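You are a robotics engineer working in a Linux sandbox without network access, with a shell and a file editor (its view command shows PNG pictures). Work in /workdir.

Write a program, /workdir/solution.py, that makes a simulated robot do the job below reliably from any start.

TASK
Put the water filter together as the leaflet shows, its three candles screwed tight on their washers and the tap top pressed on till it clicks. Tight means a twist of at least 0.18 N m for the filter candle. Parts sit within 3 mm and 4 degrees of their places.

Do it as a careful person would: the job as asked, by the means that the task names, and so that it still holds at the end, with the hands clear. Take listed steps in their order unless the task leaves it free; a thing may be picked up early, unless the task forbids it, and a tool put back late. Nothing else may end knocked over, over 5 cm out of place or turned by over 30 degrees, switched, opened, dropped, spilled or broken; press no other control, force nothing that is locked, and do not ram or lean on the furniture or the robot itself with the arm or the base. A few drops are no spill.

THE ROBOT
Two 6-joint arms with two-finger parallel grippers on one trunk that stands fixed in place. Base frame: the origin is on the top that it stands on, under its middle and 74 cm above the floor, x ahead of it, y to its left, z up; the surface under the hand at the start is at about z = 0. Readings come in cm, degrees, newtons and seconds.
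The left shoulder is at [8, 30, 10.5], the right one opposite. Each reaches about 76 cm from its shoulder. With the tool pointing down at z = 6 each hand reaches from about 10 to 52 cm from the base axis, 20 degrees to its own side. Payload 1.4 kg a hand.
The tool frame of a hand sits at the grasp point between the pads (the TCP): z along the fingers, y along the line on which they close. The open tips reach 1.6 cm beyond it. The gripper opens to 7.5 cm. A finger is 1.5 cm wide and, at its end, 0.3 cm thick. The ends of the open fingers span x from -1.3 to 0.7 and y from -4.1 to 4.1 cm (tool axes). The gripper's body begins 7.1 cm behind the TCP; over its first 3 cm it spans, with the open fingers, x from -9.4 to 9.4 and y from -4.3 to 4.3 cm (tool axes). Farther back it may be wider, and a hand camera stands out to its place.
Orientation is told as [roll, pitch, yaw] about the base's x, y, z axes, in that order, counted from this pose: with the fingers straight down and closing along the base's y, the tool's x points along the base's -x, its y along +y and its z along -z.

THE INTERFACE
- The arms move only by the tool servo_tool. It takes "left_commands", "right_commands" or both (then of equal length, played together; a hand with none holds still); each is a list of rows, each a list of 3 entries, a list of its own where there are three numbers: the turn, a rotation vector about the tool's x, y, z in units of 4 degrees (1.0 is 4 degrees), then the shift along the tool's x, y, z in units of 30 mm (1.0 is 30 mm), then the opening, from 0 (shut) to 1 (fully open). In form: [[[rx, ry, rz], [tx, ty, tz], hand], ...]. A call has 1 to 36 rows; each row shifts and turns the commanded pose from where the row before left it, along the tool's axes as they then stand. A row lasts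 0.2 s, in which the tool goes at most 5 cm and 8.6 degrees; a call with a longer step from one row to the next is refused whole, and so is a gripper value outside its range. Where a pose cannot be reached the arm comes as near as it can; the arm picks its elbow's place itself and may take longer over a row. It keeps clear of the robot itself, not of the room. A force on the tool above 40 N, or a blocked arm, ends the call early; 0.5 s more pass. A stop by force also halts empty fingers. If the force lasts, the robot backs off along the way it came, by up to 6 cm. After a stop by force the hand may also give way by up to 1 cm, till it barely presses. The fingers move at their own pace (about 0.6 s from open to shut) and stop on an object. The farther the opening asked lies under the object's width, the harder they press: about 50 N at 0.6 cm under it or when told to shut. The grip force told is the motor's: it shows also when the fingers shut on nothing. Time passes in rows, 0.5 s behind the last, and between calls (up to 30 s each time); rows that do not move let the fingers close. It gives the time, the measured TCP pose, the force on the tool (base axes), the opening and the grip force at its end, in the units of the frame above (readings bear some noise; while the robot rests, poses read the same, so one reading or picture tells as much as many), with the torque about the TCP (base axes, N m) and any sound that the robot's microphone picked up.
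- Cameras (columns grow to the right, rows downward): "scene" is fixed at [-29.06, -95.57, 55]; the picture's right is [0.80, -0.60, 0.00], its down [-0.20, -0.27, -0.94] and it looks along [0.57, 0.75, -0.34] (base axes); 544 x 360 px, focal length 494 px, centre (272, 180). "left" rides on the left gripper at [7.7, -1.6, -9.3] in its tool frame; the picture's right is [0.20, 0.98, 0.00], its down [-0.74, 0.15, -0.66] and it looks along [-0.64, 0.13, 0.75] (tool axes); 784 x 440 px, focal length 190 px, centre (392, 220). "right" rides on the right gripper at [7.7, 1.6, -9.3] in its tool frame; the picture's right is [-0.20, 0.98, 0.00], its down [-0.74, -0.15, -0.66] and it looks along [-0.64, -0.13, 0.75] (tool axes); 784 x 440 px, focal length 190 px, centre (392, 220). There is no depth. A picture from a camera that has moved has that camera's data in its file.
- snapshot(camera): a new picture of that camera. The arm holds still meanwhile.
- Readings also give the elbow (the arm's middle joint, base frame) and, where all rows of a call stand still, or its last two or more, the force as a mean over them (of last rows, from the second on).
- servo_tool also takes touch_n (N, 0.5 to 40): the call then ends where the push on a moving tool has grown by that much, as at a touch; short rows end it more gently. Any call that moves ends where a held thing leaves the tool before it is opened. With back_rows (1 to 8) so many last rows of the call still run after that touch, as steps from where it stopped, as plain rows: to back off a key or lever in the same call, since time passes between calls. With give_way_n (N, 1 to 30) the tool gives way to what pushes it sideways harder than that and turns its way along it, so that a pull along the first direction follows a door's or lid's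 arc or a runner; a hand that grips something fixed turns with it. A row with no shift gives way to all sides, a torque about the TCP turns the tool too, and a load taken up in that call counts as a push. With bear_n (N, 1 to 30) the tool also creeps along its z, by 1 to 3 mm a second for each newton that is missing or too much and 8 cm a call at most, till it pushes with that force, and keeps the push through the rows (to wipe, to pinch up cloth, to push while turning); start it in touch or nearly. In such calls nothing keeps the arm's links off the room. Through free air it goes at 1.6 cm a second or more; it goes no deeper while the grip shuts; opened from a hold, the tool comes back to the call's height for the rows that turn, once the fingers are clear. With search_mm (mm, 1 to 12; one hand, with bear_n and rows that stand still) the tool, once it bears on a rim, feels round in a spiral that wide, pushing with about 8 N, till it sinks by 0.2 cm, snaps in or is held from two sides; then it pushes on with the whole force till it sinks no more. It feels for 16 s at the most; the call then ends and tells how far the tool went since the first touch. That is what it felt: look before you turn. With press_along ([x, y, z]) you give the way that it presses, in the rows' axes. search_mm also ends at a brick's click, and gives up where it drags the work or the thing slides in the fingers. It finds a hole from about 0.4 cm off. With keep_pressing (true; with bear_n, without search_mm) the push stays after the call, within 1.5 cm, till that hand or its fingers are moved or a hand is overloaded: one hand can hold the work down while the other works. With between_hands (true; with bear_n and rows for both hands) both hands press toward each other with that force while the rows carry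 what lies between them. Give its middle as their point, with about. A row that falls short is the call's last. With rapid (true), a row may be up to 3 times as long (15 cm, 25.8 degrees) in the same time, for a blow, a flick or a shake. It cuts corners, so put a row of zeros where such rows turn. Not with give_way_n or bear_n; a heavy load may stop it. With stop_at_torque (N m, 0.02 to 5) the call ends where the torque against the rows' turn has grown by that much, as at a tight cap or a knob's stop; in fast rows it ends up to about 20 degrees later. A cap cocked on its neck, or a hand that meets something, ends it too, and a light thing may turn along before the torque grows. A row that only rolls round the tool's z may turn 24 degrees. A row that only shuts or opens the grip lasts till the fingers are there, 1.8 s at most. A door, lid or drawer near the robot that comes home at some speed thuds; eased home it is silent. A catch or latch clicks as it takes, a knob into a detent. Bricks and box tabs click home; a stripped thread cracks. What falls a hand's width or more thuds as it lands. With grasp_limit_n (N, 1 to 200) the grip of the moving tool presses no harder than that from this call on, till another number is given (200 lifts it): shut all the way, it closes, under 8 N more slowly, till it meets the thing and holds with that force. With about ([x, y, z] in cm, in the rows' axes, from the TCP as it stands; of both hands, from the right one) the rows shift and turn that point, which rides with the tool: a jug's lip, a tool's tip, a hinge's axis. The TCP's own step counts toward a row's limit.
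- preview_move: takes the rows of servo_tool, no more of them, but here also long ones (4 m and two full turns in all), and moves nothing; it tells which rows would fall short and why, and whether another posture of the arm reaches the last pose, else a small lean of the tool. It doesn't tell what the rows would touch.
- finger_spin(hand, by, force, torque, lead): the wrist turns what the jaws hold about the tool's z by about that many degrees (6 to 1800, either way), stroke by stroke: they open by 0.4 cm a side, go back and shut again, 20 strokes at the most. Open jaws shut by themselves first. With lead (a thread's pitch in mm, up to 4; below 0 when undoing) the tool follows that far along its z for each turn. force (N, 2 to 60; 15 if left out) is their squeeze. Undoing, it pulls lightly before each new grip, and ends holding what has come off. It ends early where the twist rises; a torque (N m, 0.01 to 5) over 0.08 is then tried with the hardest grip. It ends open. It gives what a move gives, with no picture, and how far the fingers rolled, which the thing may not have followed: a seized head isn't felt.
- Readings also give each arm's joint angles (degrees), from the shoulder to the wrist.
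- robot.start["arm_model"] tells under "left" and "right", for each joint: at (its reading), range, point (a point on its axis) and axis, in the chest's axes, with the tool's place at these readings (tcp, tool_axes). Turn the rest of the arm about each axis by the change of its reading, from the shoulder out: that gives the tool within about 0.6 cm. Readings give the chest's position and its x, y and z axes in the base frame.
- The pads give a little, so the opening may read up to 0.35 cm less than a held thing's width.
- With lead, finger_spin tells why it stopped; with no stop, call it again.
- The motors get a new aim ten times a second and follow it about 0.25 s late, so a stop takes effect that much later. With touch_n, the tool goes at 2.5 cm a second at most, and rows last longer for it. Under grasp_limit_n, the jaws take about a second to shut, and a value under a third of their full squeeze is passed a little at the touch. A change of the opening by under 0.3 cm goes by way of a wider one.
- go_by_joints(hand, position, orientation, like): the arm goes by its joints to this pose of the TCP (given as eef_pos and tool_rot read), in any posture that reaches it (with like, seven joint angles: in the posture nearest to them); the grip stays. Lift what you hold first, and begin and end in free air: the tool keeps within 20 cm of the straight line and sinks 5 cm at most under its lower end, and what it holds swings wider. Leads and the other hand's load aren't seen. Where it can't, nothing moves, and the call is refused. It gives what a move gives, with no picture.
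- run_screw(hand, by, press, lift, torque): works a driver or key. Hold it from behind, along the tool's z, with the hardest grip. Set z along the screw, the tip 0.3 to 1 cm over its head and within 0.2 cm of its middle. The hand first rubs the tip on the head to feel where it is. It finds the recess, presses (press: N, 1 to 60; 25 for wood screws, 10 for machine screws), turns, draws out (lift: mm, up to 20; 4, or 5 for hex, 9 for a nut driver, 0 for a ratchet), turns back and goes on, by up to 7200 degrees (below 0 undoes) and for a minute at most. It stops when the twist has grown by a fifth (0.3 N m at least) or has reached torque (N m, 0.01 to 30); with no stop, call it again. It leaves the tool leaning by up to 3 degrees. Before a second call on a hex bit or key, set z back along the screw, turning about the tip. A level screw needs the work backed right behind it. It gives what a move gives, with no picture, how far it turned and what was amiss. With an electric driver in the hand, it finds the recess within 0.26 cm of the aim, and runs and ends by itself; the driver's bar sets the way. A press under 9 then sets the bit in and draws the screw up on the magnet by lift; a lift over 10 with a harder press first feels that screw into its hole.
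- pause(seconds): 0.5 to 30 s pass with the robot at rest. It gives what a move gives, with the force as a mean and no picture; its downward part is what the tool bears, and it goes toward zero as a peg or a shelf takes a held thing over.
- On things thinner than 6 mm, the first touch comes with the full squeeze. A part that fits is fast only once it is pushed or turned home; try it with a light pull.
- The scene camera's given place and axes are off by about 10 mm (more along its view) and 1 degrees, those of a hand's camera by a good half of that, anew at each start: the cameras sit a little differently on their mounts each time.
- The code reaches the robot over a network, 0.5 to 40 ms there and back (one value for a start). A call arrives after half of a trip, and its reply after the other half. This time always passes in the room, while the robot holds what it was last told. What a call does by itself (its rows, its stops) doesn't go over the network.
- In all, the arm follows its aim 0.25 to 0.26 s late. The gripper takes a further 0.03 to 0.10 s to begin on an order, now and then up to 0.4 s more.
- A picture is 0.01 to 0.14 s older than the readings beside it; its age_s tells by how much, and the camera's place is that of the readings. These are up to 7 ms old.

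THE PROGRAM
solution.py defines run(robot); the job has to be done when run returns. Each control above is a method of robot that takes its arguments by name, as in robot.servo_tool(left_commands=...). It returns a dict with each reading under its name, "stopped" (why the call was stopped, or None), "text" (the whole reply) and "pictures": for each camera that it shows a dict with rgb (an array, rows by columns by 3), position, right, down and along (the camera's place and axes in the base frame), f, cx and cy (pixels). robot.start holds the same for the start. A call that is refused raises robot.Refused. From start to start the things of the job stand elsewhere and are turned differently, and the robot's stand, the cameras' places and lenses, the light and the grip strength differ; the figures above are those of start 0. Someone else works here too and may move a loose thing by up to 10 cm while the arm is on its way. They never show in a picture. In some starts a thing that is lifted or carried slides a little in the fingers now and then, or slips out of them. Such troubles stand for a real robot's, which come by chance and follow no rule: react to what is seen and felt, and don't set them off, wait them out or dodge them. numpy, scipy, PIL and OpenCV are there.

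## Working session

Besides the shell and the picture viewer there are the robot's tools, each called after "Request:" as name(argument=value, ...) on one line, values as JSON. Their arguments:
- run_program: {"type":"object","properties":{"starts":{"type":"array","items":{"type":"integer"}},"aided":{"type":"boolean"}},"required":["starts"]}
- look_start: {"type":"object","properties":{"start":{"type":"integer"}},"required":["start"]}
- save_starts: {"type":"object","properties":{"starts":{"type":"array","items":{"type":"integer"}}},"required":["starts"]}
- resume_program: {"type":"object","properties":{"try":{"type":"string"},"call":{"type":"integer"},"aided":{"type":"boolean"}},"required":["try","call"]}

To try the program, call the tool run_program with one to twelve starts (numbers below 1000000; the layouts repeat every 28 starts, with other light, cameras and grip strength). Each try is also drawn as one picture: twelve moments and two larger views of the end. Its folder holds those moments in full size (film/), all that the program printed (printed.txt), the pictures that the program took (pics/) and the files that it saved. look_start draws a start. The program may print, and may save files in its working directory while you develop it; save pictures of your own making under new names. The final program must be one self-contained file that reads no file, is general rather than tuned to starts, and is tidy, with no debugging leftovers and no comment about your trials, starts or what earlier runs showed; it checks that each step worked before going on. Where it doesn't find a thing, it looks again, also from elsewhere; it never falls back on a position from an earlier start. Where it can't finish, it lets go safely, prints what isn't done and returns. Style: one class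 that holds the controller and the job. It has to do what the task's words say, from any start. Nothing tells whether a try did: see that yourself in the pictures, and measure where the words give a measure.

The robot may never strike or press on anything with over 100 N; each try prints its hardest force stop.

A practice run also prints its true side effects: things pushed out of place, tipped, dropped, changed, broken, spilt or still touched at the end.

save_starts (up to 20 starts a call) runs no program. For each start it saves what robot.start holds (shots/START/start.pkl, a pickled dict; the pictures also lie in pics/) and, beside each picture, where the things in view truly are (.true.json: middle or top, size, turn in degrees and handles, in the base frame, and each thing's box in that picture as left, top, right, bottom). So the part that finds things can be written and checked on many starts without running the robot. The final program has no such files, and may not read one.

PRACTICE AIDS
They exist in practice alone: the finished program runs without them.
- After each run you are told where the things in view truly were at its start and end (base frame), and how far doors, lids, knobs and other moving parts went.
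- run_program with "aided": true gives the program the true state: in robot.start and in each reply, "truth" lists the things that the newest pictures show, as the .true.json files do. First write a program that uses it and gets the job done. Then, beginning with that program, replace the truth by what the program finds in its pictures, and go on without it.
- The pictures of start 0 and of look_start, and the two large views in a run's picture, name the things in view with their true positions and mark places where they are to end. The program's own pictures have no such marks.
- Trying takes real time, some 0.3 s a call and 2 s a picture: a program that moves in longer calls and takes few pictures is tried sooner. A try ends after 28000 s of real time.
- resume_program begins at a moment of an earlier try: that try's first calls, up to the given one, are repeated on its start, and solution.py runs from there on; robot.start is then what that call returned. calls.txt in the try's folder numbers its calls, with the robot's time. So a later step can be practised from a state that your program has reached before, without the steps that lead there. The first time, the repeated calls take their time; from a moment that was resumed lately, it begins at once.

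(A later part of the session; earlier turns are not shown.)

```bash
cd /workdir && cat src/a_* src/b_* src/c_*
```

```text
"""Puts a candle water filter together with two arms, in the order of its leaflet.

The hand cameras match the outlines of the parts. One Kalman filter turns these
matches into the poses of the parts and the errors of the arms and cameras.
Lengths are in cm, poses are 4 x 4 matrices, angles are in degrees unless they
belong to a small motion (a shift and a rotation vector in radians).
"""
from types import SimpleNamespace as Record

import cv2
import numpy as np
from numpy.linalg import inv, norm, solve
from scipy.ndimage import distance_transform_edt
from scipy.sparse.csgraph import dijkstra
from scipy.spatial.transform import Rotation

DEG = np.pi / 180


# ---------------------------------------------------------------- geometry

def turn(axis, degrees):
    """Pose(s) turned about x, y or z (axis 0, 1 or 2)."""
    a, i, j = np.radians(degrees), (axis + 1) % 3, (axis + 2) % 3
    T = np.zeros(np.shape(a) + (4, 4)) + np.eye(4)
    T[..., i, i] = T[..., j, j] = np.cos(a)
    T[..., j, i], T[..., i, j] = np.sin(a), -np.sin(a)
    return T


def shift(x, y, z):
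    T = np.zeros(np.broadcast(x, y, z).shape + (4, 4)) + np.eye(4)
    T[..., 0, 3], T[..., 1, 3], T[..., 2, 3] = x, y, z
    return T


def as_pose(motion):
    T = shift(*motion[:3])
    T[:3, :3] = Rotation.from_rotvec(motion[3:]).as_matrix()
    return T


def as_motion(T):
    return np.r_[T[:3, 3], Rotation.from_matrix(T[:3, :3]).as_rotvec()]


def between(start, end, length, degrees):
    """Poses that lead straight from one pose to another, in steps of at most this length and turn."""
    motion = as_motion(inv(start) @ end)
    count = int(max(norm(motion[:3]) / length, norm(motion[3:]) / DEG / degrees)) + 1
    return [start @ as_pose(motion * (k + 1) / count) for k in range(count)]


def adjoint(T):
    """Maps a small motion in the frame T to one in the frame that T is given in."""
    R = T[:3, :3]
    return np.block([[R, np.cross(T[:3, 3], R.T).T], [np.zeros((3, 3)), R]])


def apply(T, points):
    return np.asarray(points) @ T[..., :3, :3].swapaxes(-1, -2) + (T[:3, 3] if T.ndim == 2 else T[..., None, :3, 3])


def unit(v):
    return v / np.maximum(norm(v, axis=-1, keepdims=True), 1e-9)


def heading(v):
    return np.degrees(np.arctan2(v[..., 1], v[..., 0]))


def lean(T):
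    """Angle between a frame's z and the vertical."""
    return np.degrees(np.arccos(np.clip(abs(T[..., 2, 2]), 0, 1)))


def grid(*axes):
    return np.stack(np.meshgrid(*axes, indexing="ij"), -1).reshape(-1, len(axes))


def spread(shifts, degrees):
    """Covariance of a small motion with these deviations."""
    return np.diag(np.r_[np.ones(3) * shifts, np.ones(3) * degrees * DEG] ** 2)


# ---------------------------------------------------------------- the robot

SIDES = {"left": 1, "right": -1}
LINKS = [((0, 0, 0), 2), ((2, 0, 0), 1), ((0, 0, 26.4), 1), ((-6, 0, 24.5), 1), ((0, 0, 7.4), 0), ((0, 0, 0), 2)]
WRIST_TO_TOOL = shift(4.4, 0, 16.63)
JOINT_MIDDLE = np.array([0, 15, 88.5, 0, 0, 0])
JOINT_RANGE = np.array([148, 103, 86.5, 85, 88, 118])
DOWN = np.diag([-1.0, 1, -1, 1])
FULL_GAP = 7.5
PINCH = shift(0.15, 0, 1.15)
PARKED = {"left": np.array([15.0, -30, 80, 78, 0, 0]), "right": np.array([-40.0, -30, 80, 78, 0, 0])}
OTHER = {"left": "right", "right": "left"}
TABLE = grid(np.arange(-10, 85.0), np.arange(-75, 100.0)).reshape(95, 175, 2)


def shoulder(hand):
    return shift(6, 30 * SIDES[hand], 10.5)


def tool_pose(yaw, tilt):
    """Fingers closing level, heading for yaw and tilted that way from straight down."""
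    return turn(2, yaw) @ turn(1, -np.asarray(tilt)) @ DOWN


def link_frames(hand, q):
    """Frames of the six joints and of the tool."""
    T, frames = shoulder(hand), []
    for i, (offset, axis) in enumerate(LINKS):
        T = T @ shift(*offset) @ turn(axis, q[..., i])
        frames.append(T)
    return frames + [T @ WRIST_TO_TOOL]


def joint_angles(hand, T):
    """Elbow-up joint angles for tool pose(s); out of reach, those of the stretched arm."""
    W = inv(shoulder(hand)) @ T @ inv(WRIST_TO_TOOL)
    swing = heading(W[..., :2, 3])
    W = turn(2, -swing) @ W
    pitch = np.arctan2(W[..., 0, 2], W[..., 2, 2]) % (2 * np.pi)
    r, z = W[..., 0, 3] - 2 - 7.4 * np.sin(pitch), W[..., 2, 3] - 7.4 * np.cos(pitch)
    upper, fore = 26.4, np.hypot(6, 24.5)
    bend = np.arccos(np.clip((r * r + z * z - upper ** 2 - fore ** 2) / (2 * upper * fore), -1, 1))
    raised = np.arctan2(r, z) - np.arctan2(fore * np.sin(bend), upper + fore * np.cos(bend))
    elbow = bend + np.arctan2(6, 24.5)
    return np.degrees(np.stack([swing * DEG, raised, elbow, pitch - raised - elbow,
                                -np.arcsin(W[..., 1, 2]), np.arctan2(W[..., 1, 0], W[..., 1, 1])], -1))


def joint_margin(q):
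    """How far an arm is from its joints' ends, from full stretch and from having its wrist over its shoulder."""
    upper, fore, wrist = np.moveaxis(np.cumsum(q[..., 1:4], -1) * DEG, -1, 0)
    radius = 2 + 26.4 * np.sin(upper) + 24.5 * np.sin(fore) - 6 * np.cos(fore) + 7.4 * np.sin(wrist)
    return np.minimum((JOINT_RANGE - abs(q - JOINT_MIDDLE)).min(-1), np.minimum((q[..., 2] - 26) / 3, 2 * radius - 8))


def travel(start, end):
    """The cost of a move from one set of joint angles to another."""
    return norm((end - start) * [1, 1, 0.8, 0.5, 0.4, 0.3], axis=-1) + 12


def joint_twists(frames):
    """Small motion of the world frame for each degree that a joint turns."""
    axes = np.stack([T[..., :3, axis] for T, (_, axis) in zip(frames, LINKS)], -2)
    points = np.stack([T[..., :3, 3] for T in frames[:6]], -2)
    return np.concatenate([np.cross(points, axes), axes], -1) * DEG


def joint_error_terms(hand, q, slack):
    """What a joint's error depends on: offset, two terms of its angle, load, backlash, drift."""
    frames = link_frames(hand, q)
    twists = joint_twists(frames)
    mass_centre = apply(frames[6], [(-4, 0, -13)])
    load = (twists[..., :3] + np.cross(twists[..., 3:], mass_centre))[..., 2] / (15 * DEG)
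    a, one = (q - [0, 0, 95, 55, 0, 0]) * DEG, np.ones_like(q)
    return np.stack([one, np.sin(a), np.cos(a) - 1, load, one * slack, one], -2)


JOINT_DRIFT = np.array([0.07, 0.07, 0.08, 0.12, 0.12, 0.15])
JOINT_ERRORS = np.array([[1.5, 1.5, 1.5, 2, 2, 2], [1.0] * 6, [1.0] * 6, [0.3, 0.3, 0.4, 0.7, 0.7, 0.7],
                         [0.08] * 6, JOINT_DRIFT])


def finger_pieces(gap):
    """Corners of the convex pieces that make up the two fingers, in the tool frame."""
    def section(z, thick):
        inner, back = 0.04 * (1.6 - z) - 0.05, -0.51 - 0.886 * (1.6 - z)
        return [(0.7, inner, z), (0.7, thick, z), (back, inner, z), (back, min(thick, 0.26 + 0.1 * (1.6 - z)), z)]
    tip, knee, root = section(1.6, 0.25), section(-0.7, 0.56), section(-4.9, 2.23)
    return np.array([(np.array(piece) + [0, gap / 2, 0]) * [1, side, 1]
                     for side in (-1, 1) for piece in (tip + knee, knee + root)])


def beads(start, end, count):
    """Spheres (x, y, z, radius) along a line."""
    return np.linspace(start, end, count)


def hand_spheres(hand, gap):
    """Spheres that fill the fingers, the gripper's body and the camera, in the tool frame."""
    finger = np.vstack([beads((0.55, 0.12, 1.45, 0.16), (0.4, 0.33, -0.7, 0.3), 5),
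                        beads((0.1, 0.7, -1.8, 0.6), (-0.4, 1.3, -5.2, 1.1), 4),
                        beads((-0.4, 0.12, 1.45, 0.16), (-5.1, 0.5, -4.0, 0.4), 8),
                        beads((-6.0, 0.8, -5.0, 0.8), (-8.6, 0.8, -6.2, 0.9), 3),
                        beads((-1.2, 0.5, -1.5, 0.5), (-3.2, 1.1, -5.2, 1.1), 3)]) + [0, gap / 2, 0, 0]
    body = np.c_[grid([-7.7, -4.4, -1], [-2.9, 0, 2.9], [-8.3]), np.full(9, 2.0)]
    y = -1.6 * SIDES[hand]
    return np.vstack([finger, finger * [1, -1, 1, 1], body, beads((2, y, -10.5, 0.7), (6.5, y, -10.4, 0.7), 4),
                      [(8.4, y, -10.2, 1.8)], beads((-4.4, 0, -12, 3.3), (-4.4, 0, -17, 3.6), 2)])


# Spheres that fill the arm's links, by the number of the joint that carries them.
LINK_SPHERES = {0: np.array([(0, 0, -6, 6), (1, 0, 0, 5.5)]),
                1: beads((0, 0, 5, 4.5), (0, 0, 26.4, 4.8), 6),
                2: np.vstack([[(-4, 0, 2, 4.5)], beads((-6, 0, 6, 3.4), (-6, 0, 17, 5.4), 4),
                              beads((-6, 0, 20.8, 5.6), (-6, 0, 24.5, 5.2), 2)]),
                3: np.array([(-4, 0, 2.5, 3.2), (-7.5, 0, 7.4, 3.5), (-4, 0, 7.4, 3.5)])}
# The room's fixed neighbour of the arms: the camera pole between them.
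POLE_SPHERES = beads((0, 0, 2, 4), (-6, 0, 50, 3), 12)
# The room that the robot keeps free over the ends of its arms' foot plates (upright rings, as for the parts).
FEET = [(6, y, -9, 4.8, 0, 4) for y in (-38, -22, 22, 38)]


# ---------------------------------------------------------------- the parts

WOOD, WALL, WHITE, BLUE, RED, BLACK, GREY, CREAM, SHADE, VAGUE, CLEAR = range(11)
COLOURS = np.array([(130, 108, 86), (125, 126, 118), (185, 183, 177), (50, 85, 150), (170, 40, 35), (35, 35, 37),
                    (85, 85, 88), (175, 165, 143), (105, 105, 103), [np.nan] * 3, (24, 62, 165)])
TRANSMISSION = np.array([0.66, 0.79, 0.88])


def lathe(profile, at=(0, 0, 0), axis=(0, 0, 1)):
    """Cone bands (origin, axis, r0, z0, r1, z1, colour) through points (r, z[, colour from here on])."""
    bands, colour = [], None
    for a, b in zip(profile, profile[1:]):
        colour = a[2] if len(a) > 2 else colour
        bands.append([*at, *axis, *a[:2], *b[:2], colour])
    return np.array(bands, float)


def three(radius):
    return [turn(2, a)[:3, 0] * radius for a in (0, 120, 240)]


TAP, PINS, STUDS = (-12.23, 0, 0), three(9.31), three(-4.2)
SHAPES = {
    "base": np.vstack([
        lathe([(0, 0, WHITE), (8.55, 0), (7.96, 4.95), (0, 4.95)]),
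        lathe([(7.96, 4.95, CLEAR), (7.96, 15.93)]),
        lathe([(0, 4.13, WHITE), (.48, 4.13), (.66, 5.55), (.91, 5.55), (1.11, 5.85), (1.11, 6.77), (1.36, 6.77),
               (1.36, 7.07), (1.11, 7.07), (1.11, 7.97), (1.01, 8.07), (.73, 8.07, SHADE), (.68, 6.3), (0, 6.3)], TAP),
        lathe([(1.26, 8, WHITE), (1.26, 8.3), (.64, 8.3), (.64, 11.1)], (0, 0, 6.1), (-1, 0, 0)),
        *[lathe([(.28, 15.94, BLUE), (.28, 17.1), (.1, 17.35), (0, 17.35)], p) for p in PINS],
        *[lathe([(0, 15.2, VAGUE), (1.45, 15.2), (1.45, 15.94), (.8, 15.94, WHITE), (0, 15.94)], p * .98) for p in PINS]]),
    "deck": np.vstack([
        lathe([(0, 0, WHITE), (7.6, 0), (7.6, .65), (8.39, .65), (8.39, 2.07), (8.14, 2.07), (8.14, 1.1),
               (.69, 1.1), (.69, 4.04), (.59, 4.14), (0, 4.14)]),
        *[lathe([(.81, 1.1, GREY), (.81, 2.58), (.59, 2.83), (0, 2.83)], p) for p in STUDS],
        *[lathe([(.4, .76, WHITE), (.85, .76), (.85, 1.14), (.4, 1.14), (.4, .76)], p) for p in PINS]]),
    "lid": lathe([(3.62, .6, BLUE), (7.5, .6), (7.5, 0), (7.6, 0), (7.6, .6), (8.16, .6), (8.16, .89), (4, 1.3),
                  (4, 2.57), (3.62, 2.57), (3.62, .6)]),
    "cap": lathe([(0, 0, BLUE), (2.8, 0), (2.8, .7), (4.09, .7), (4.09, .9), (1.06, 1.1), (1.06, 2.73),
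                  (.91, 2.88), (0, 2.88)]),
    "candle": lathe([(0, 0, BLUE), (2.26, 0), (2.36, .1), (2.36, 1.17, CREAM), (2.29, 1.22), (2.29, 6.14),
                     (1.99, 6.75), (1.37, 6.75, BLUE), (1.37, 8.14), (1.17, 8.34), (0, 8.34)]),
    "strainer": lathe([(0, 0, WHITE), (3.3, 0), (3.3, 1.73), (3.99, 1.73), (3.99, 2.72), (3.15, 2.72, SHADE),
                       (3.15, .46), (0, .46)]),
    "tap top": lathe([(0, 0, BLUE), (1.44, 0), (1.49, .05), (1.49, 2.46), (1.34, 2.61), (.75, 2.61), (.75, 3),
                      (.6, 3.15), (0, 3.15)]),
    "washer": lathe([(.89, 0, BLACK), (1.8, 0), (1.8, .7), (.89, .7), (.89, 0)]),
    "seal": lathe([(0, 0, RED), (.49, 0), (.64, .15), (.64, 2.51), (0, 2.51)]),
    "tank": lathe([(7.89, 0, CLEAR), (7.89, 11.15)]),
}
COUNTS = {kind: 3 if kind in ("washer", "candle") else 1 for kind in SHAPES}
# The angle after which a part looks the same again, for those that are not simply round.
PERIODS = {"base": 360, "deck": 120}
# A part shows from above as a ring: colour, height, inner and outer radius.
MARKS = {"base": ("pale", 4.95, 0, 8), "deck": ("white", 1.6, 0, 8.4), "lid": ("blue", 1.1, 3.6, 8.2),
         "cap": ("blue", 1, 0, 4.1), "candle": ("blue", 7.6, 0, 1.5), "strainer": ("white", 2.2, 2.5, 4),
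         "tap top": ("blue", 1.5, 0, 1.7), "washer": ("black", .4, .8, 1.8), "seal": ("red", 1.25, 0, .8),
         "tank": ("tinted", 5.6, 0, 8)}
# The parts that may come to lie on their sides, and how they show then.
FALLEN_MARKS = {"seal": ("red", .9, 0, 1), "tap top": ("blue", 1.5, 0, 1.8), "candle": ("cream", 3, 0, 2.8)}
# What the hand must keep clear of, as upright rings: x, y, inner and outer radius, bottom, top.
SOLIDS = {kind: np.array(rings, float) for kind, rings in {
    "base": [(0, 0, -9, 8.5, 0, 5), (0, 0, 7.8, 8.1, 5, 16), (-12.23, 0, -9, 1.3, 4.1, 8.1),
             (-9.5, 0, -9, 1.3, 4.9, 7.3), *[(x, y, -9, 1, 15.2, 17.5) for x, y, _ in PINS]],
    "deck": [(0, 0, -9, 8.4, 0, 1.1), (0, 0, 8.1, 8.4, 1.1, 2.1), (0, 0, -9, .7, 1.1, 4.2),
             *[(x, y, -9, .8, 1.1, 2.85) for x, y, _ in STUDS], *[(x, y, -9, .9, .7, 1.2) for x, y, _ in PINS]],
    "lid": [(0, 0, 3.6, 8.2, 0, 1.2), (0, 0, 3.6, 4, 1.2, 2.7)],
    "cap": [(0, 0, -9, 4.1, 0, 1.1), (0, 0, -9, 1.1, 1.1, 3)],
    "candle": [(0, 0, -9, 2.35, 0, 6.75), (0, 0, -9, 1.4, 6.75, 8.4)],
    "strainer": [(0, 0, -9, 3.3, 0, .5), (0, 0, 3.1, 4, .5, 2.8)],
    "tap top": [(0, 0, -9, 1.5, 0, 3.2)],
    "washer": [(0, 0, -9, 1.8, 0, .8)],
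    "seal": [(0, 0, -9, .65, 0, 2.5)],
    "tank": [(0, 0, 7.75, 8, 0, 11.2)],
}.items()}


def bounding_ball(kind):
    rings = SOLIDS[kind]
    half = rings[:, 5].max() / 2
    return np.array([0, 0, half]), np.hypot((norm(rings[:, :2], axis=1) + rings[:, 3]).max(), half) + 0.1


def lies(T):
    return lean(T) > 60


def stands(T):
    return T[2, 2] > 0.5


def squared(T):
    """The pose without its small tilt and its turn about its own axis."""
    return shift(*T[:3, 3]) @ (turn(2, heading(T[:2, 2])) @ turn(1, 90) if lies(T) else turn(1, 180 * (T[2, 2] < 0)))


def middle(kind, T):
    return apply(T, bounding_ball(kind)[0])


def on_table(kind, poses):
    """Poses of a part that is turned like this and touches the table, with its middle over the origin."""
    centre, upward = bounding_ball(kind)[0], abs(poses[:, 2, 2])
    height = centre[2] * upward + SOLIDS[kind][0, 3] * np.sqrt(np.maximum(1 - upward ** 2, 0))
    return shift(0, 0, height) @ shift(*-(poses[:, :3, :3] @ centre + poses[:, :3, 3]).T) @ poses


def rests(kind):
    """The poses in which a part may come to rest: upright, on its head, or lying any way."""
    return on_table(kind, np.array([np.eye(4), turn(1, 180), *turn(2, np.arange(0, 360, 15)) @ turn(1, 90)]))


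def on_level(kind, T, shifts, degrees):
    """Covariance of the pose of a part that slides and turns on what it rests on; on its head it may also lean."""
    A, tilt = adjoint(inv(T) @ shift(*middle(kind, T))), 0.1 if stands(T) or lies(T) else 6
< truncated lines 323-387 >
...with which a part can be held, the plainest first."""
    rolls = np.array([0, -0.5, 0.5, -1, 1]) * hold.skew if leaning and hold.skew else [0]
    return grid([1, -1] if hold.radius else [1], rolls)


# ---------------------------------------------------------------- pictures of the parts

FAR = 999


def tone(rgb):
    """Brightness and two hues on a log scale, so that the light cancels out of their differences."""
    log = np.log(rgb + 12.0)
    return np.stack([log.mean(-1) * 0.45, log[..., 2] - log[..., 0], (log[..., 0] - log[..., 1]) * 0.6], -1)


def project(view, points):
    return points[..., :2] / np.maximum(points[..., 2:], 1e-3) * view.focal + view.centre


def rays_through(view, camera, pixels):
    return unit(np.c_[(pixels - view.centre) / view.focal, np.ones(len(pixels))]) @ camera[:3, :3].T


def sample(image, pixels, border=cv2.BORDER_REPLICATE):
    pixels = np.clip(pixels, -9, 9999).astype("f4")
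    return cv2.remap(image, pixels[..., 0], pixels[..., 1], cv2.INTER_LINEAR, borderMode=border)


def unhidden(view, pixels):
    """Which pixels lie in the picture and off the hand."""
    return sample(view.free, pixels[None], cv2.BORDER_CONSTANT)[0] > 0.5


def sharpness(way, height):
    """From 0 to 1: how well a camera at this height shows the table that far off."""
    return np.clip((62 - np.hypot(way, height)) / 37, 0, 1) * np.clip(2.7 - way / height, 0, 1)


def band_normals(bands):
    along = unit(bands[:, 8:10] - bands[:, 6:8])
    return along[:, 1], -along[:, 0]


def band_hits(bands, eye, rays):
    """Both distances at which each ray meets each band, or infinity."""
    o = eye - bands[:, :3]
    oz, dz = (o * bands[:, 3:6]).sum(1), rays @ bands[:, 3:6].T
    A, B, C = 1 - dz * dz, rays @ o.T - dz * oz, (o * o).sum(1) - oz * oz
    nr, nz = band_normals(bands)
    e, g = nr * bands[:, 6] + nz * (bands[:, 7] - oz), nz * dz
    square = nr * nr * (B * B - A * C) + A * e * e + 2 * B * e * g + C * g * g
    root = abs(nr) * np.sqrt(np.maximum(square, 0))
    t = (np.array([-root, root]) - (nr * nr * B + e * g)) / (nr * nr * A - g * g + 1e-15)
    dr, dh = np.sqrt(np.maximum(A * t * t + 2 * B * t + C, 0)) - bands[:, 6], oz + t * dz - bands[:, 7]
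    along, length = dh * nr - dr * nz, norm(bands[:, 8:10] - bands[:, 6:8], axis=1)
    hit = (square >= 0) & (t > 0) & (along >= 0) & (along <= length) & (abs(dr * nr + dh * nz) < 1e-3)
    return np.where(hit, t, np.inf)


def render(view, camera, scene, pixels):
    """At each pixel: the colour, the depth, the scene's nearest entry (-1: none) and the clear walls before it."""
    eye, rays = camera[:3, 3], rays_through(view, camera, pixels)
    depth = -eye[2] / np.minimum(rays[:, 2], -1e-3)
    cells = (eye + depth[:, None] * rays)[None, :, 1::-1] - TABLE[0, 0, ::-1]
    arms = sample(view.arms, pixels[None].round())[0]
    paint = np.where((rays[:, 2] < -0.1) & (sample(view.table, cells)[0] > 0.5) & (arms == FAR), WOOD, WALL)
    depth, owner, panes = np.minimum(depth, arms), np.full(len(rays), -1), []
    for number, (kind, T) in enumerate(scene):
        centre, radius = bounding_ball(kind)
        way = apply(T, centre) - eye
        i = np.flatnonzero((way @ way - np.maximum(rays @ way, 0) ** 2) < radius ** 2)
        if not len(i):
            continue
        bands = SHAPES[kind]
        t, clear = band_hits(bands, apply(inv(T), eye), rays[i] @ T[:3, :3]), bands[:, 10] == CLEAR
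        if clear.any():
            panes.append((number, i, t[:, :, clear]))
        t = np.where(clear, np.inf, t.min(0))
        nearer = t.min(1) < depth[i]
        i, t = i[nearer], t[nearer]
        depth[i], paint[i], owner[i] = t.min(1), bands[t.argmin(1), 10], number
    layers = np.zeros(len(rays))
    for number, i, t in panes:
        crossed = (t < depth[i, None]).sum((0, 2))
        layers[i] += crossed
        owner[i[(crossed > 0) & (owner[i] < 0)]] = number
    through = TRANSMISSION ** layers[:, None]
    return through * COLOURS[paint] + (1 - through) * COLOURS[CLEAR], depth, owner, layers


def outline(bands, eye):
    """Points and tangents of the rims and sides that may show as edges from the eye."""
    nr, nz = band_normals(bands)
    joined = np.r_[False, abs(bands[:-1, [0, 1, 2, 8, 9]] - bands[1:, [0, 1, 2, 6, 7]]).sum(1) < 1e-9, False]
    points, tangents = [], []
    for i, band in enumerate(bands):
        origin, axis, (r0, z0, r1, z1) = band[:3], band[3:6], band[6:10]
        ez = (eye - origin) @ axis
        u = eye - origin - ez * axis
        er = norm(u) + 1e-9
        u = u / er
        v = axis[[1, 2, 0]] * u[[2, 0, 1]] - axis[[2, 0, 1]] * u[[1, 2, 0]]
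        step, length = 0.02 * np.hypot(er, ez - z0), np.hypot(r1 - r0, z1 - z0)
        cosine = (nr[i] * r0 - nz[i] * (ez - z0)) / (nr[i] * er + 1e-12)
        if length > 0.4 and abs(cosine) < 1 and nr[i] > 0:
            count = int(min(max(length / step, 2), 14))
            s = (np.arange(count)[:, None] + 0.5) / count
            for side in (-1, 1):
                w = cosine * u + side * np.sqrt(1 - cosine ** 2) * v
                points.append(origin + w * (r0 + s * (r1 - r0)) + axis * (z0 + s * (z1 - z0)))
                tangents.append(np.tile((w * (r1 - r0) + axis * (z1 - z0)) / length, (count, 1)))
        for r, z, shared in [(r0, z0, joined[i])] + [(r1, z1, False)] * (not joined[i + 1]):
            if r < 0.05:
                continue
            count = int(min(max(6.3 * r / step, 12), 64))
            a = (np.arange(count)[:, None] + 0.5) * 2 * np.pi / count
            if shared:
                this, last = (nr[k] * (er * np.cos(a[:, 0]) - r) + nz[k] * (ez - z) > 0 for k in (i, i - 1))
                a = a[(this != last) | (this & (bands[i - 1, 10] != band[10]))]
            points.append(origin + axis * z + r * (np.cos(a) * u + np.sin(a) * v))
            tangents.append(np.cos(a) * v - np.sin(a) * u)
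    return np.vstack(points), np.vstack(tangents)


def expected_edges(view, camera, kind, T, others):
    """The part's visible edge points, with their normals and the jumps of tone across them."""
    eye, M = camera[:3, 3], inv(camera) @ T
    points, tangents = outline(SHAPES[kind], apply(inv(T), eye))
    seen = apply(M, points)
    keep = (seen[:, 2] > 2) & unhidden(view, project(view, seen))
    if keep.sum() < 8:
        return None
    points, seen, pixels = points[keep], seen[keep], project(view, seen[keep])
    normals = unit(project(view, seen + 0.01 * tangents[keep] @ M[:3, :3].T) - pixels) @ [[0, 1], [-1, 0]]
    probes = pixels[:, None] + np.array([-1.5, -0.02, 0.02, 1.5])[:, None] * normals[:, None]
    colour, depth, _, layers = render(view, camera, [(kind, T)] + others, probes.reshape(-1, 2))
    tones = tone(colour).reshape(-1, 4, 3)
    before, size, after = norm(np.diff(tones, axis=1), axis=2).T
    keep = (size > 0.09) & (before + after < 0.4 * size)
    keep &= depth.reshape(-1, 4)[:, 1:3].max(1) > norm(seen, axis=1) - 0.1
    # A clear wall bends the view of what is close behind it.
    keep &= (kind == "tank") | (layers.reshape(-1, 4)[:, 1:3].min(1) == 0) | (norm(seen, axis=1) > 24)
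    # Beyond the bare table there may be anything: a window, a leaflet, an arm. The picture tells what.
    beyond = (colour == COLOURS[WALL]).all(1).reshape(-1, 4)[:, 1:3] & (kind != "tank")
    beside = sample(view.tone, pixels[:, None] + np.array([[-4], [4]]) * normals[:, None])
    beyond &= norm(beside - tones[:, 1:3], axis=2) > 0.1
    jumps = np.diff(np.where(beyond[..., None], beside, tones[:, 1:3]), axis=1)[:, 0]
    keep &= ~beyond.any(1) | (norm(jumps, axis=1) > 0.17)
    return Record(points=points[keep], normals=normals[keep], jumps=jumps[keep]) if keep.sum() >= 8 else None


def group_edges(view, camera, group, T, others):
    """Like expected_edges, for parts that sit together at these poses in the frame T."""
    scene, found = [(kind, T @ pose) for kind, pose in group], []
    for i, (_, pose) in enumerate(group):
        edges = expected_edges(view, camera, *scene[i], scene[:i] + scene[i + 1:] + others)
        found += [(apply(pose, edges.points), edges.normals, edges.jumps)] if edges else []
    return Record(**dict(zip(("points", "normals", "jumps"), map(np.vstack, zip(*found))))) if found else None


def pixel_motions(view, M, points):
    """Pixels of points in the frame M, and how they move with a small motion of that frame."""
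    seen = apply(M, points)
    slopes = (M[:2, :3] - (seen[:, :2] / seen[:, 2:])[:, :, None] * M[2, :3]) * view.focal / seen[:, 2, None, None]
    return project(view, seen), np.concatenate([slopes, np.cross(points[:, None], slopes)], -1)


def edge_strength(view, pixels, normals, jumps, half=1.2):
    """How much of each expected jump the picture shows at each of that edge's trial pixels."""
    step = sample(view.tone, pixels + half * normals[:, None]) - sample(view.tone, pixels - half * normals[:, None])
    size = norm(jumps, axis=1)[:, None]
    along = (step @ jumps[:, :, None])[..., 0] / size
    return (along - 0.35 * np.sqrt(np.maximum(np.einsum("ijk,ijk->ij", step, step) - along ** 2, 0))) / size


def edge_offsets(view, pixels, edges, reach):
    """How far along its normal each edge really lies, and whether it was found."""
    trials, normals = np.arange(-reach, reach + 0.1, 0.5), edges.normals[:, None]
    strength = edge_strength(view, pixels[:, None] + trials[:, None] * normals, edges.normals, edges.jumps)
    best = (strength * (1 - 0.4 * (trials / reach) ** 2)).argmax(1)
    found = (strength[np.arange(len(best)), best] > 0.2) & (best > 0) & (best < len(trials) - 1)
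    offsets, window = trials[best], np.arange(-2, 2.1, 0.5)
    for _ in range(2):
        line = sample(view.rgb, pixels[:, None] + (offsets[:, None] + window)[..., None] * normals)
        rise = (line[:, -2:] - line[:, :2]).sum(1)
        weights = np.maximum((np.diff(line, axis=1) * rise[:, None]).sum(-1), 0) ** 2 + 1e-6
        offsets = offsets + np.clip(weights @ (window[1:] - 0.25) / weights.sum(1), -0.7, 0.7)
    return offsets, found


def coarse_motion(view, M, edges, prior):
    """The small motion, out of those that the prior allows, that best lays the edges on the picture."""
    few = np.linspace(0, len(edges.points) - 1, min(len(edges.points), 64)).astype(int)
    pixels, motions = pixel_motions(view, M, edges.points[few])
    normals, root = edges.normals[few], np.linalg.cholesky(prior + 1e-12 * np.eye(6))
    _, sizes, ways = np.linalg.svd((normals[:, None] @ motions)[:, 0] @ root / np.sqrt(len(few)), full_matrices=False)
    step = 1.0
    while np.prod(2 * (3 * sizes // step) + 1) > 5000:
        step *= 1.15
    trials = grid(*[np.arange(-(3 * s // step), 3 * s // step + 1) * step / max(s, 1e-6) for s in sizes])
    trials = trials[norm(trials, axis=1) < 3.5]
    moves = trials @ ways @ root.T
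    strength = edge_strength(view, pixels[:, None] + (motions @ moves.T).swapaxes(1, 2), normals,
                             edges.jumps[few], 1.2 * step)
    return moves[(np.clip(strength, -0.1, 0.5).mean(0) - 0.004 * (trials ** 2).sum(1)).argmax()], step


def fit_edges(view, M, edges_at, prior):
    """Fits a model, expected at the pose M in the camera, to the picture.

    Gives its small motion, the information that the picture holds on that (matrix and
    vector), the number of edge points and the share of them that agree, and the same two
    for the marks: those points that show how the model is turned about its z.
    """
    edges = edges_at(np.eye(4))
    if edges is None:
        return None
    motion, step = coarse_motion(view, M, edges, prior)
    for reach in (1.5 + 1.5 * round(step), 3, 2):
        if reach > 2 and motion.any():
            edges = edges_at(as_pose(motion))
            if edges is None:
                return None
        pixels, motions = pixel_motions(view, M @ as_pose(motion), edges.points)
        rows = (edges.normals[:, None] @ motions)[:, 0]
        offsets, found = edge_offsets(view, pixels, edges, reach)
        wanted, blur = offsets + rows @ motion, np.hypot(0.55, 0.025 * norm(rows[:, :3], axis=1))
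        for _ in range(4):
            weights = found / (1 + ((wanted - rows @ motion) * 3 / reach) ** 2) / blur ** 2
            matrix, vector = rows.T @ (rows * weights[:, None]), rows.T @ (weights * wanted)
            motion = prior @ solve(np.eye(6) + matrix @ prior, vector)
    agree = found & (abs(wanted - rows @ motion) < 1.6 * blur)
    marks = abs(rows[:, 5]) > 1.5 * norm(rows[:, :3], axis=1)
    return Record(motion=motion, matrix=matrix, vector=vector, count=len(rows), marks=marks.sum(),
                  misfit=np.where(found, np.minimum(abs(wanted - rows @ motion), 2), 2).mean(),
                  share=agree.sum() / (len(rows) + found.sum()) * 2,
                  marks_share=agree[marks].sum() / (marks.sum() + found[marks].sum() + 1e-9) * 2)


def best_turn(view, camera, kind, T, others):
    """The turn about its axis with which a part's off-centre features match the picture best."""
    support, fine = {0: 0}, np.arange(-5, 5.0)
    for yaw in range(0, PERIODS[kind], 10):
        M = inv(camera) @ T @ turn(2, yaw)
        edges = expected_edges(view, camera, kind, camera @ M, others)
        if edges:
            rows = (edges.normals[:, None] @ pixel_motions(view, M, edges.points)[1])[:, 0]
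            marks = abs(rows[:, 5]) > 1.5 * norm(rows[:, :3], axis=1)
            if marks.any():
                pixels = project(view, apply(M @ turn(2, fine), edges.points[marks])).swapaxes(0, 1)
                strength = edge_strength(view, pixels, edges.normals[marks], edges.jumps[marks], 2)
                support.update(zip(yaw + fine, (np.clip(strength, -0.1, 0.5) - 0.12).sum(0)))
    return max(support, key=support.get)


def finger_edges(view, mount, gap):
    """The dark outline of the fingers, for the camera at this mount."""
    pieces = finger_pieces(gap)
    corners = project(view, apply(inv(mount), pieces)).astype("f4")
    hulls = [cv2.convexHull(c, returnPoints=False)[:, 0] for c in corners]
    points, normals = [], []
    for piece, corner, hull in zip(pieces, corners, hulls):
        for a, b in zip(hull, np.roll(hull, -1)):
            normal = unit((corner[b] - corner[a])[::-1] * [1, -1])
            normal *= np.sign(normal @ (corner[a] - corner.mean(0)))
            count = int(norm(corner[b] - corner[a]) / 3) + 1
            for point in piece[a] + (np.arange(count)[:, None] + 0.5) / count * (piece[b] - piece[a]):
                outside = project(view, apply(inv(mount), point)) + normal
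                if point[2] > -4.3 and outside[1] < view.centre[1] + 56 and all(
                        cv2.pointPolygonTest(c[h], tuple(outside), False) < 0 for c, h in zip(corners, hulls)):
                    points.append(point)
                    normals.append(normal)
    if len(points) < 8:
        return None
    return Record(points=np.array(points), normals=np.array(normals), jumps=np.tile([0.4, 0, 0], (len(points), 1)))
```

```bash
cd /workdir && sed -n 108,184p src/b_parts.py; cat src/d_*
```

```text
def rests(kind):
    """The poses in which a part may come to rest: upright, on its head, or lying any way."""
    return on_table(kind, np.array([np.eye(4), turn(1, 180), *turn(2, np.arange(0, 360, 15)) @ turn(1, 90)]))


def on_level(kind, T, shifts, degrees):
    """Covariance of the pose of a part that slides and turns on what it rests on; on its head it may also lean."""
    A, tilt = adjoint(inv(T) @ shift(*middle(kind, T))), 0.1 if stands(T) or lies(T) else 6
    return A @ spread([shifts, shifts, 0.02], [tilt, tilt, degrees]) @ A.T


def solids(kind, T):
    """The upright rings that a part at this pose fills."""
    rings = SOLIDS[kind]
    if lies(T):
        radius, length = rings[0, 3], rings[:, 5].max()
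        return np.array([(x, y, -9, radius, z - radius, z + radius)
                         for x, y, z in apply(T, np.linspace((0, 0, 0.1 * length), (0, 0, 0.85 * length), 3))])
    return np.c_[apply(T, rings[:, :3] * [1, 1, 0])[:, :2], rings[:, 2:4], rings[:, 4:] + T[2, 3] * stands(T)]


def part_spheres(kind):
    """Small spheres on the rims of a part that is carried."""
    circles = [(x, y, outer, z) for x, y, _, outer, bottom, top in SOLIDS[kind] if outer > 0.82 or not x
               for z in np.linspace(bottom, top, 2 + int((top - bottom) / 3))]
    return np.array([(x + (r - 0.1) * np.cos(a), y + (r - 0.1) * np.sin(a), z, 0.1) for x, y, r, z in circles
                     for a in np.linspace(0, 2 * np.pi, 4 + int(3 * r), endpoint=False)])


def make_hold(radius, low, width, play, skew=0, ahead=0.0):
    """How a part is held: the radius of the pinched wall (0: across its middle), the height of the fingertips, the
    width between them, how much wider they come and go, how askew they may close, and how far past its middle."""
    return Record(radius=radius, low=low, width=width, play=play, skew=skew, ahead=ahead)


HOLDS = {"seal": make_hold(0, 1.6, 1.28, 1.6, skew=20), "tap top": make_hold(0, 1.0, 2.98, 1.6, skew=14),
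         "deck": make_hold(0, 2.2, 1.38, 1.8), "washer": make_hold(0, .12, 3.6, 1.5),
         "candle": make_hold(0, 7.0, 2.74, 1.6, skew=6), "tank": make_hold(7.89, 9.3, .3, 2.4, ahead=.4),
         "lid": make_hold(3.81, 1.45, .45, 2.0), "strainer": make_hold(3.57, 1.8, .85, 1.8),
         "cap": make_hold(0, 1.3, 2.12, 1.6)}
# How a part that has fallen over is held in order to be laid down another way.
SIDE_HOLDS = {"seal": make_hold(0, .12, 1.28, 2.0, skew=40), "tap top": make_hold(0, .7, 2.98, 1.8, skew=10),
              "candle": make_hold(0, 1.4, 4.58, 1.8, skew=12)}
# Where each part goes: on which part, at which height, from how far above that it must be led in,
# and how far it may be canted as it is put there, since it then drops flat by itself.
SEATS = {kind: Record(on=on, height=height, entry=entry, cant=cant) for kind, (on, height, entry, cant) in {
    "seal": ("base", 6.8, 1.3, 0), "tap top": ("base", 7.1, 2.25, 0), "deck": ("base", 15.3, 1.35, 0),
    "washer": ("deck", 1.1, 1.75, 0), "candle": ("deck", 2.5, .35, 0), "tank": ("deck", 1.1, 1.0, 0),
    "lid": ("tank", 10.55, .6, 4), "strainer": ("lid", .96, 1.65, 8), "cap": ("strainer", 2.12, .65, 12)}.items()}
LOOSE_FITS = ("strainer", "cap")
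THREAD_END, PITCH = 1.9, 0.2
STEPS = ["seal", "tap top", "deck", *["washer"] * 3, *["candle"] * 3, "tank", "lid", "strainer", "cap"]
TILTS, YAWS = np.arange(-48, 73, 4.0), np.arange(-180, 180, 10.0)


def grip_pose(hold, tilt, side=1, roll=0):
    """The tool in the frame of the part that it holds, heading along that frame's x."""
    a = np.asarray(tilt) * DEG
    pinch = shift(hold.ahead, side * hold.radius, hold.low + 0.55 * abs(np.sin(a)) + 0.45 * np.cos(a))
    return pinch @ turn(0, roll) @ tool_pose(0, tilt) @ inv(PINCH)


def cant_worth(kind, cant):
    """What is left of a grip's ease if the part has to drop flat from this cant."""
    return 1 - SOLIDS[kind][:, 3].max() ** 2 * cant / 500


def make_seat(on, place):
    return Record(on=on, place=place, pose=shift(*place))


def stances(hold, leaning):
    """The sides and rolls with which a part can be held, the plainest first."""
    rolls = np.array([0, -0.5, 0.5, -1, 1]) * hold.skew if leaning and hold.skew else [0]
    return grid([1, -1] if hold.radius else [1], rolls)


# ---------------------------------------------------------------- the job

class Setback(Exception):
    """A step did not work out; the graver that is, the less often it is tried again."""

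    def __init__(self, message, gravity=1):
        super().__init__(message)
        self.gravity = gravity


STRAY = 13  # How far from where it was a lost part is first looked for.
ARM_ERRORS = 48
STATE_SIZE = 2 * (ARM_ERRORS + 6) + 6 * sum(COUNTS.values())


class FilterAssembly:
    """Estimates the scene, moves the arms and does the steps of the leaflet."""

    def __init__(self, robot):
        self.robot, self.reply, self.heard = robot, robot.start, ""
        self.covariance = np.zeros((STATE_SIZE, STATE_SIZE))
        self.arms, self.parts, self.sightings, self.round = {}, [], [], 0
        for number, hand in enumerate(SIDES):
            at, picture = number * (ARM_ERRORS + 6), robot.start["pictures"][hand]
            read = self.read_pose(hand)
            lens = shift(*picture["position"])
            lens[:3, :3] = Rotation.from_matrix(np.c_[picture["right"], picture["down"], picture["along"]]).as_matrix()
            camera = Record(parent=hand, pose=inv(read) @ lens, at=at + ARM_ERRORS, found=False)
            self.arms[hand] = Record(at=at, errors=np.zeros(ARM_ERRORS), camera=camera, aim=read, trim=np.zeros(6),
                                     q=joint_angles(hand, read), slack=np.zeros(6), gap=FULL_GAP, held=None,
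                                     hold=None, refused=np.zeros((0, 6)), stumbles=[], casts=np.ones((20, 3)))
            self.covariance[at:at + 36, at:at + 36] = np.diag(JOINT_ERRORS.ravel() ** 2)
            for block, prior in ((36, spread(0.4, 0.8)), (42, spread(0.3, 1.5)), (ARM_ERRORS, spread([0.4, 0.4, 0.7], 0.45))):
                self.loosen(Record(at=at + block), prior)
        self.footprints, self.coverage = np.zeros(TABLE.shape[:2], bool), np.zeros(TABLE.shape[:2])
        self.table = (TABLE[..., 0] < 76).astype("f4")
        self.wall, self.clutter, self.room, self.sought, self.stray = None, None, None, [], FAR
        self.rng = np.random.default_rng(0)

    # ------------------------------------------------------------ the estimate

    def read_pose(self, hand):
        roll, pitch, yaw = self.reply[hand + "_tool_rot"]
        return shift(*self.reply[hand + "_eef_pos"]) @ turn(2, yaw) @ turn(1, pitch) @ turn(0, roll) @ DOWN

    def true_frames(self, hand, q, slack=0):
        """Where the joints and the tool really are when the joints read q."""
        errors = self.arms[hand].errors
        foot = shoulder(hand) @ as_pose(errors[36:42]) @ inv(shoulder(hand))
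        frames = link_frames(hand, q + (joint_error_terms(hand, q, slack) * errors[:36].reshape(6, 6)).sum(-2))
        frames[6] = frames[6] @ as_pose(errors[42:])
        return [foot @ T for T in frames]

    def joints_for(self, hand, T):
        """The joint readings at which the tool really is at T."""
        read = T
        for _ in range(2):
            q = joint_angles(hand, read)
            read = link_frames(hand, q)[6] @ inv(self.true_frames(hand, q)[6]) @ T
        return joint_angles(hand, read)

    def locate(self, node):
        """Pose of a hand, camera or part (None: the room), and its small motion by the state's errors."""
        if node is None:
            return np.eye(4), np.zeros((6, STATE_SIZE))
        if not isinstance(node, str):
            T, J = self.locate(node.parent)
            T = T @ node.pose
            J[:, node.at:node.at + 6] += adjoint(T)
            return T, J
        arm, J = self.arms[node], np.zeros((6, STATE_SIZE))
        frames = self.true_frames(node, arm.q, arm.slack)
        by_joints = joint_twists(frames).T[:, None] * joint_error_terms(node, arm.q, arm.slack)
        J[:, arm.at:arm.at + ARM_ERRORS] = np.c_[by_joints.reshape(6, 36), adjoint(shoulder(node)), adjoint(frames[6])]
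        return frames[6], J

    def pose(self, node):
        return self.locate(node)[0]

    def relative(self, node, origin):
        """Like locate, but seen from another node, with the small motion in the node's own frame."""
        (T, J), (T0, J0) = self.locate(node), self.locate(origin)
        return inv(T0) @ T, adjoint(inv(T)) @ (J - J0)

    def learn(self, J, matrix, vector):
        """Kalman update with information on the small motion J @ errors."""
        PJ = self.covariance @ J.T
        gain = PJ @ inv(np.eye(len(J)) + matrix @ J @ PJ)
        step = gain @ vector
        self.covariance -= gain @ matrix @ PJ.T
        self.covariance = (self.covariance + self.covariance.T) / 2
        for arm in self.arms.values():
            arm.errors += step[arm.at:arm.at + ARM_ERRORS]
        for node in self.parts + [arm.camera for arm in self.arms.values()]:
            node.pose = node.pose @ as_pose(step[node.at:node.at + 6])

    def loosen(self, node, covariance):
        self.covariance[node.at:node.at + 6, node.at:node.at + 6] += covariance

    def put(self, part, parent, pose, covariance):
        """Forgets what was known of a part's pose and starts from this one."""
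        part.parent, part.pose, part.missed = parent, pose, 0
        self.covariance[part.at:part.at + 6], self.covariance[:, part.at:part.at + 6] = 0, 0
        self.loosen(part, covariance)

    def attach(self, part, parent):
        """From now on the part moves with this parent."""
        part.pose, J = self.relative(part, parent)
        A = np.eye(STATE_SIZE)
        A[part.at:part.at + 6] = J
        part.parent, self.covariance = parent, A @ self.covariance @ A.T

    def take_reading(self, reply, hand, path):
        """Follows an arm that was led along these joint angles and has come to rest."""
        self.reply, self.heard, arm = reply, self.heard + (reply.get("heard") or ""), self.arms[hand]
        q = joint_angles(hand, self.read_pose(hand))
        if abs(q - arm.q).max() > 0.15 or len(path) > 2:
            for change in np.diff([arm.q, *path[:-2], q], axis=0):
                arm.slack = np.clip(arm.slack + change / 0.3, -1, 1)
            kept, drift = 0.9 * np.exp(-abs(q - arm.q).max() / 25), slice(arm.at + 30, arm.at + 36)
            arm.errors[30:36] *= kept
            self.covariance[drift] *= kept
            self.covariance[:, drift] *= kept
            self.covariance[drift, drift] += (1 - kept ** 2) * np.diag(JOINT_DRIFT ** 2)
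        arm.q = q

    def all_of(self, kind):
        return [part for part in self.parts if part.kind == kind]
```

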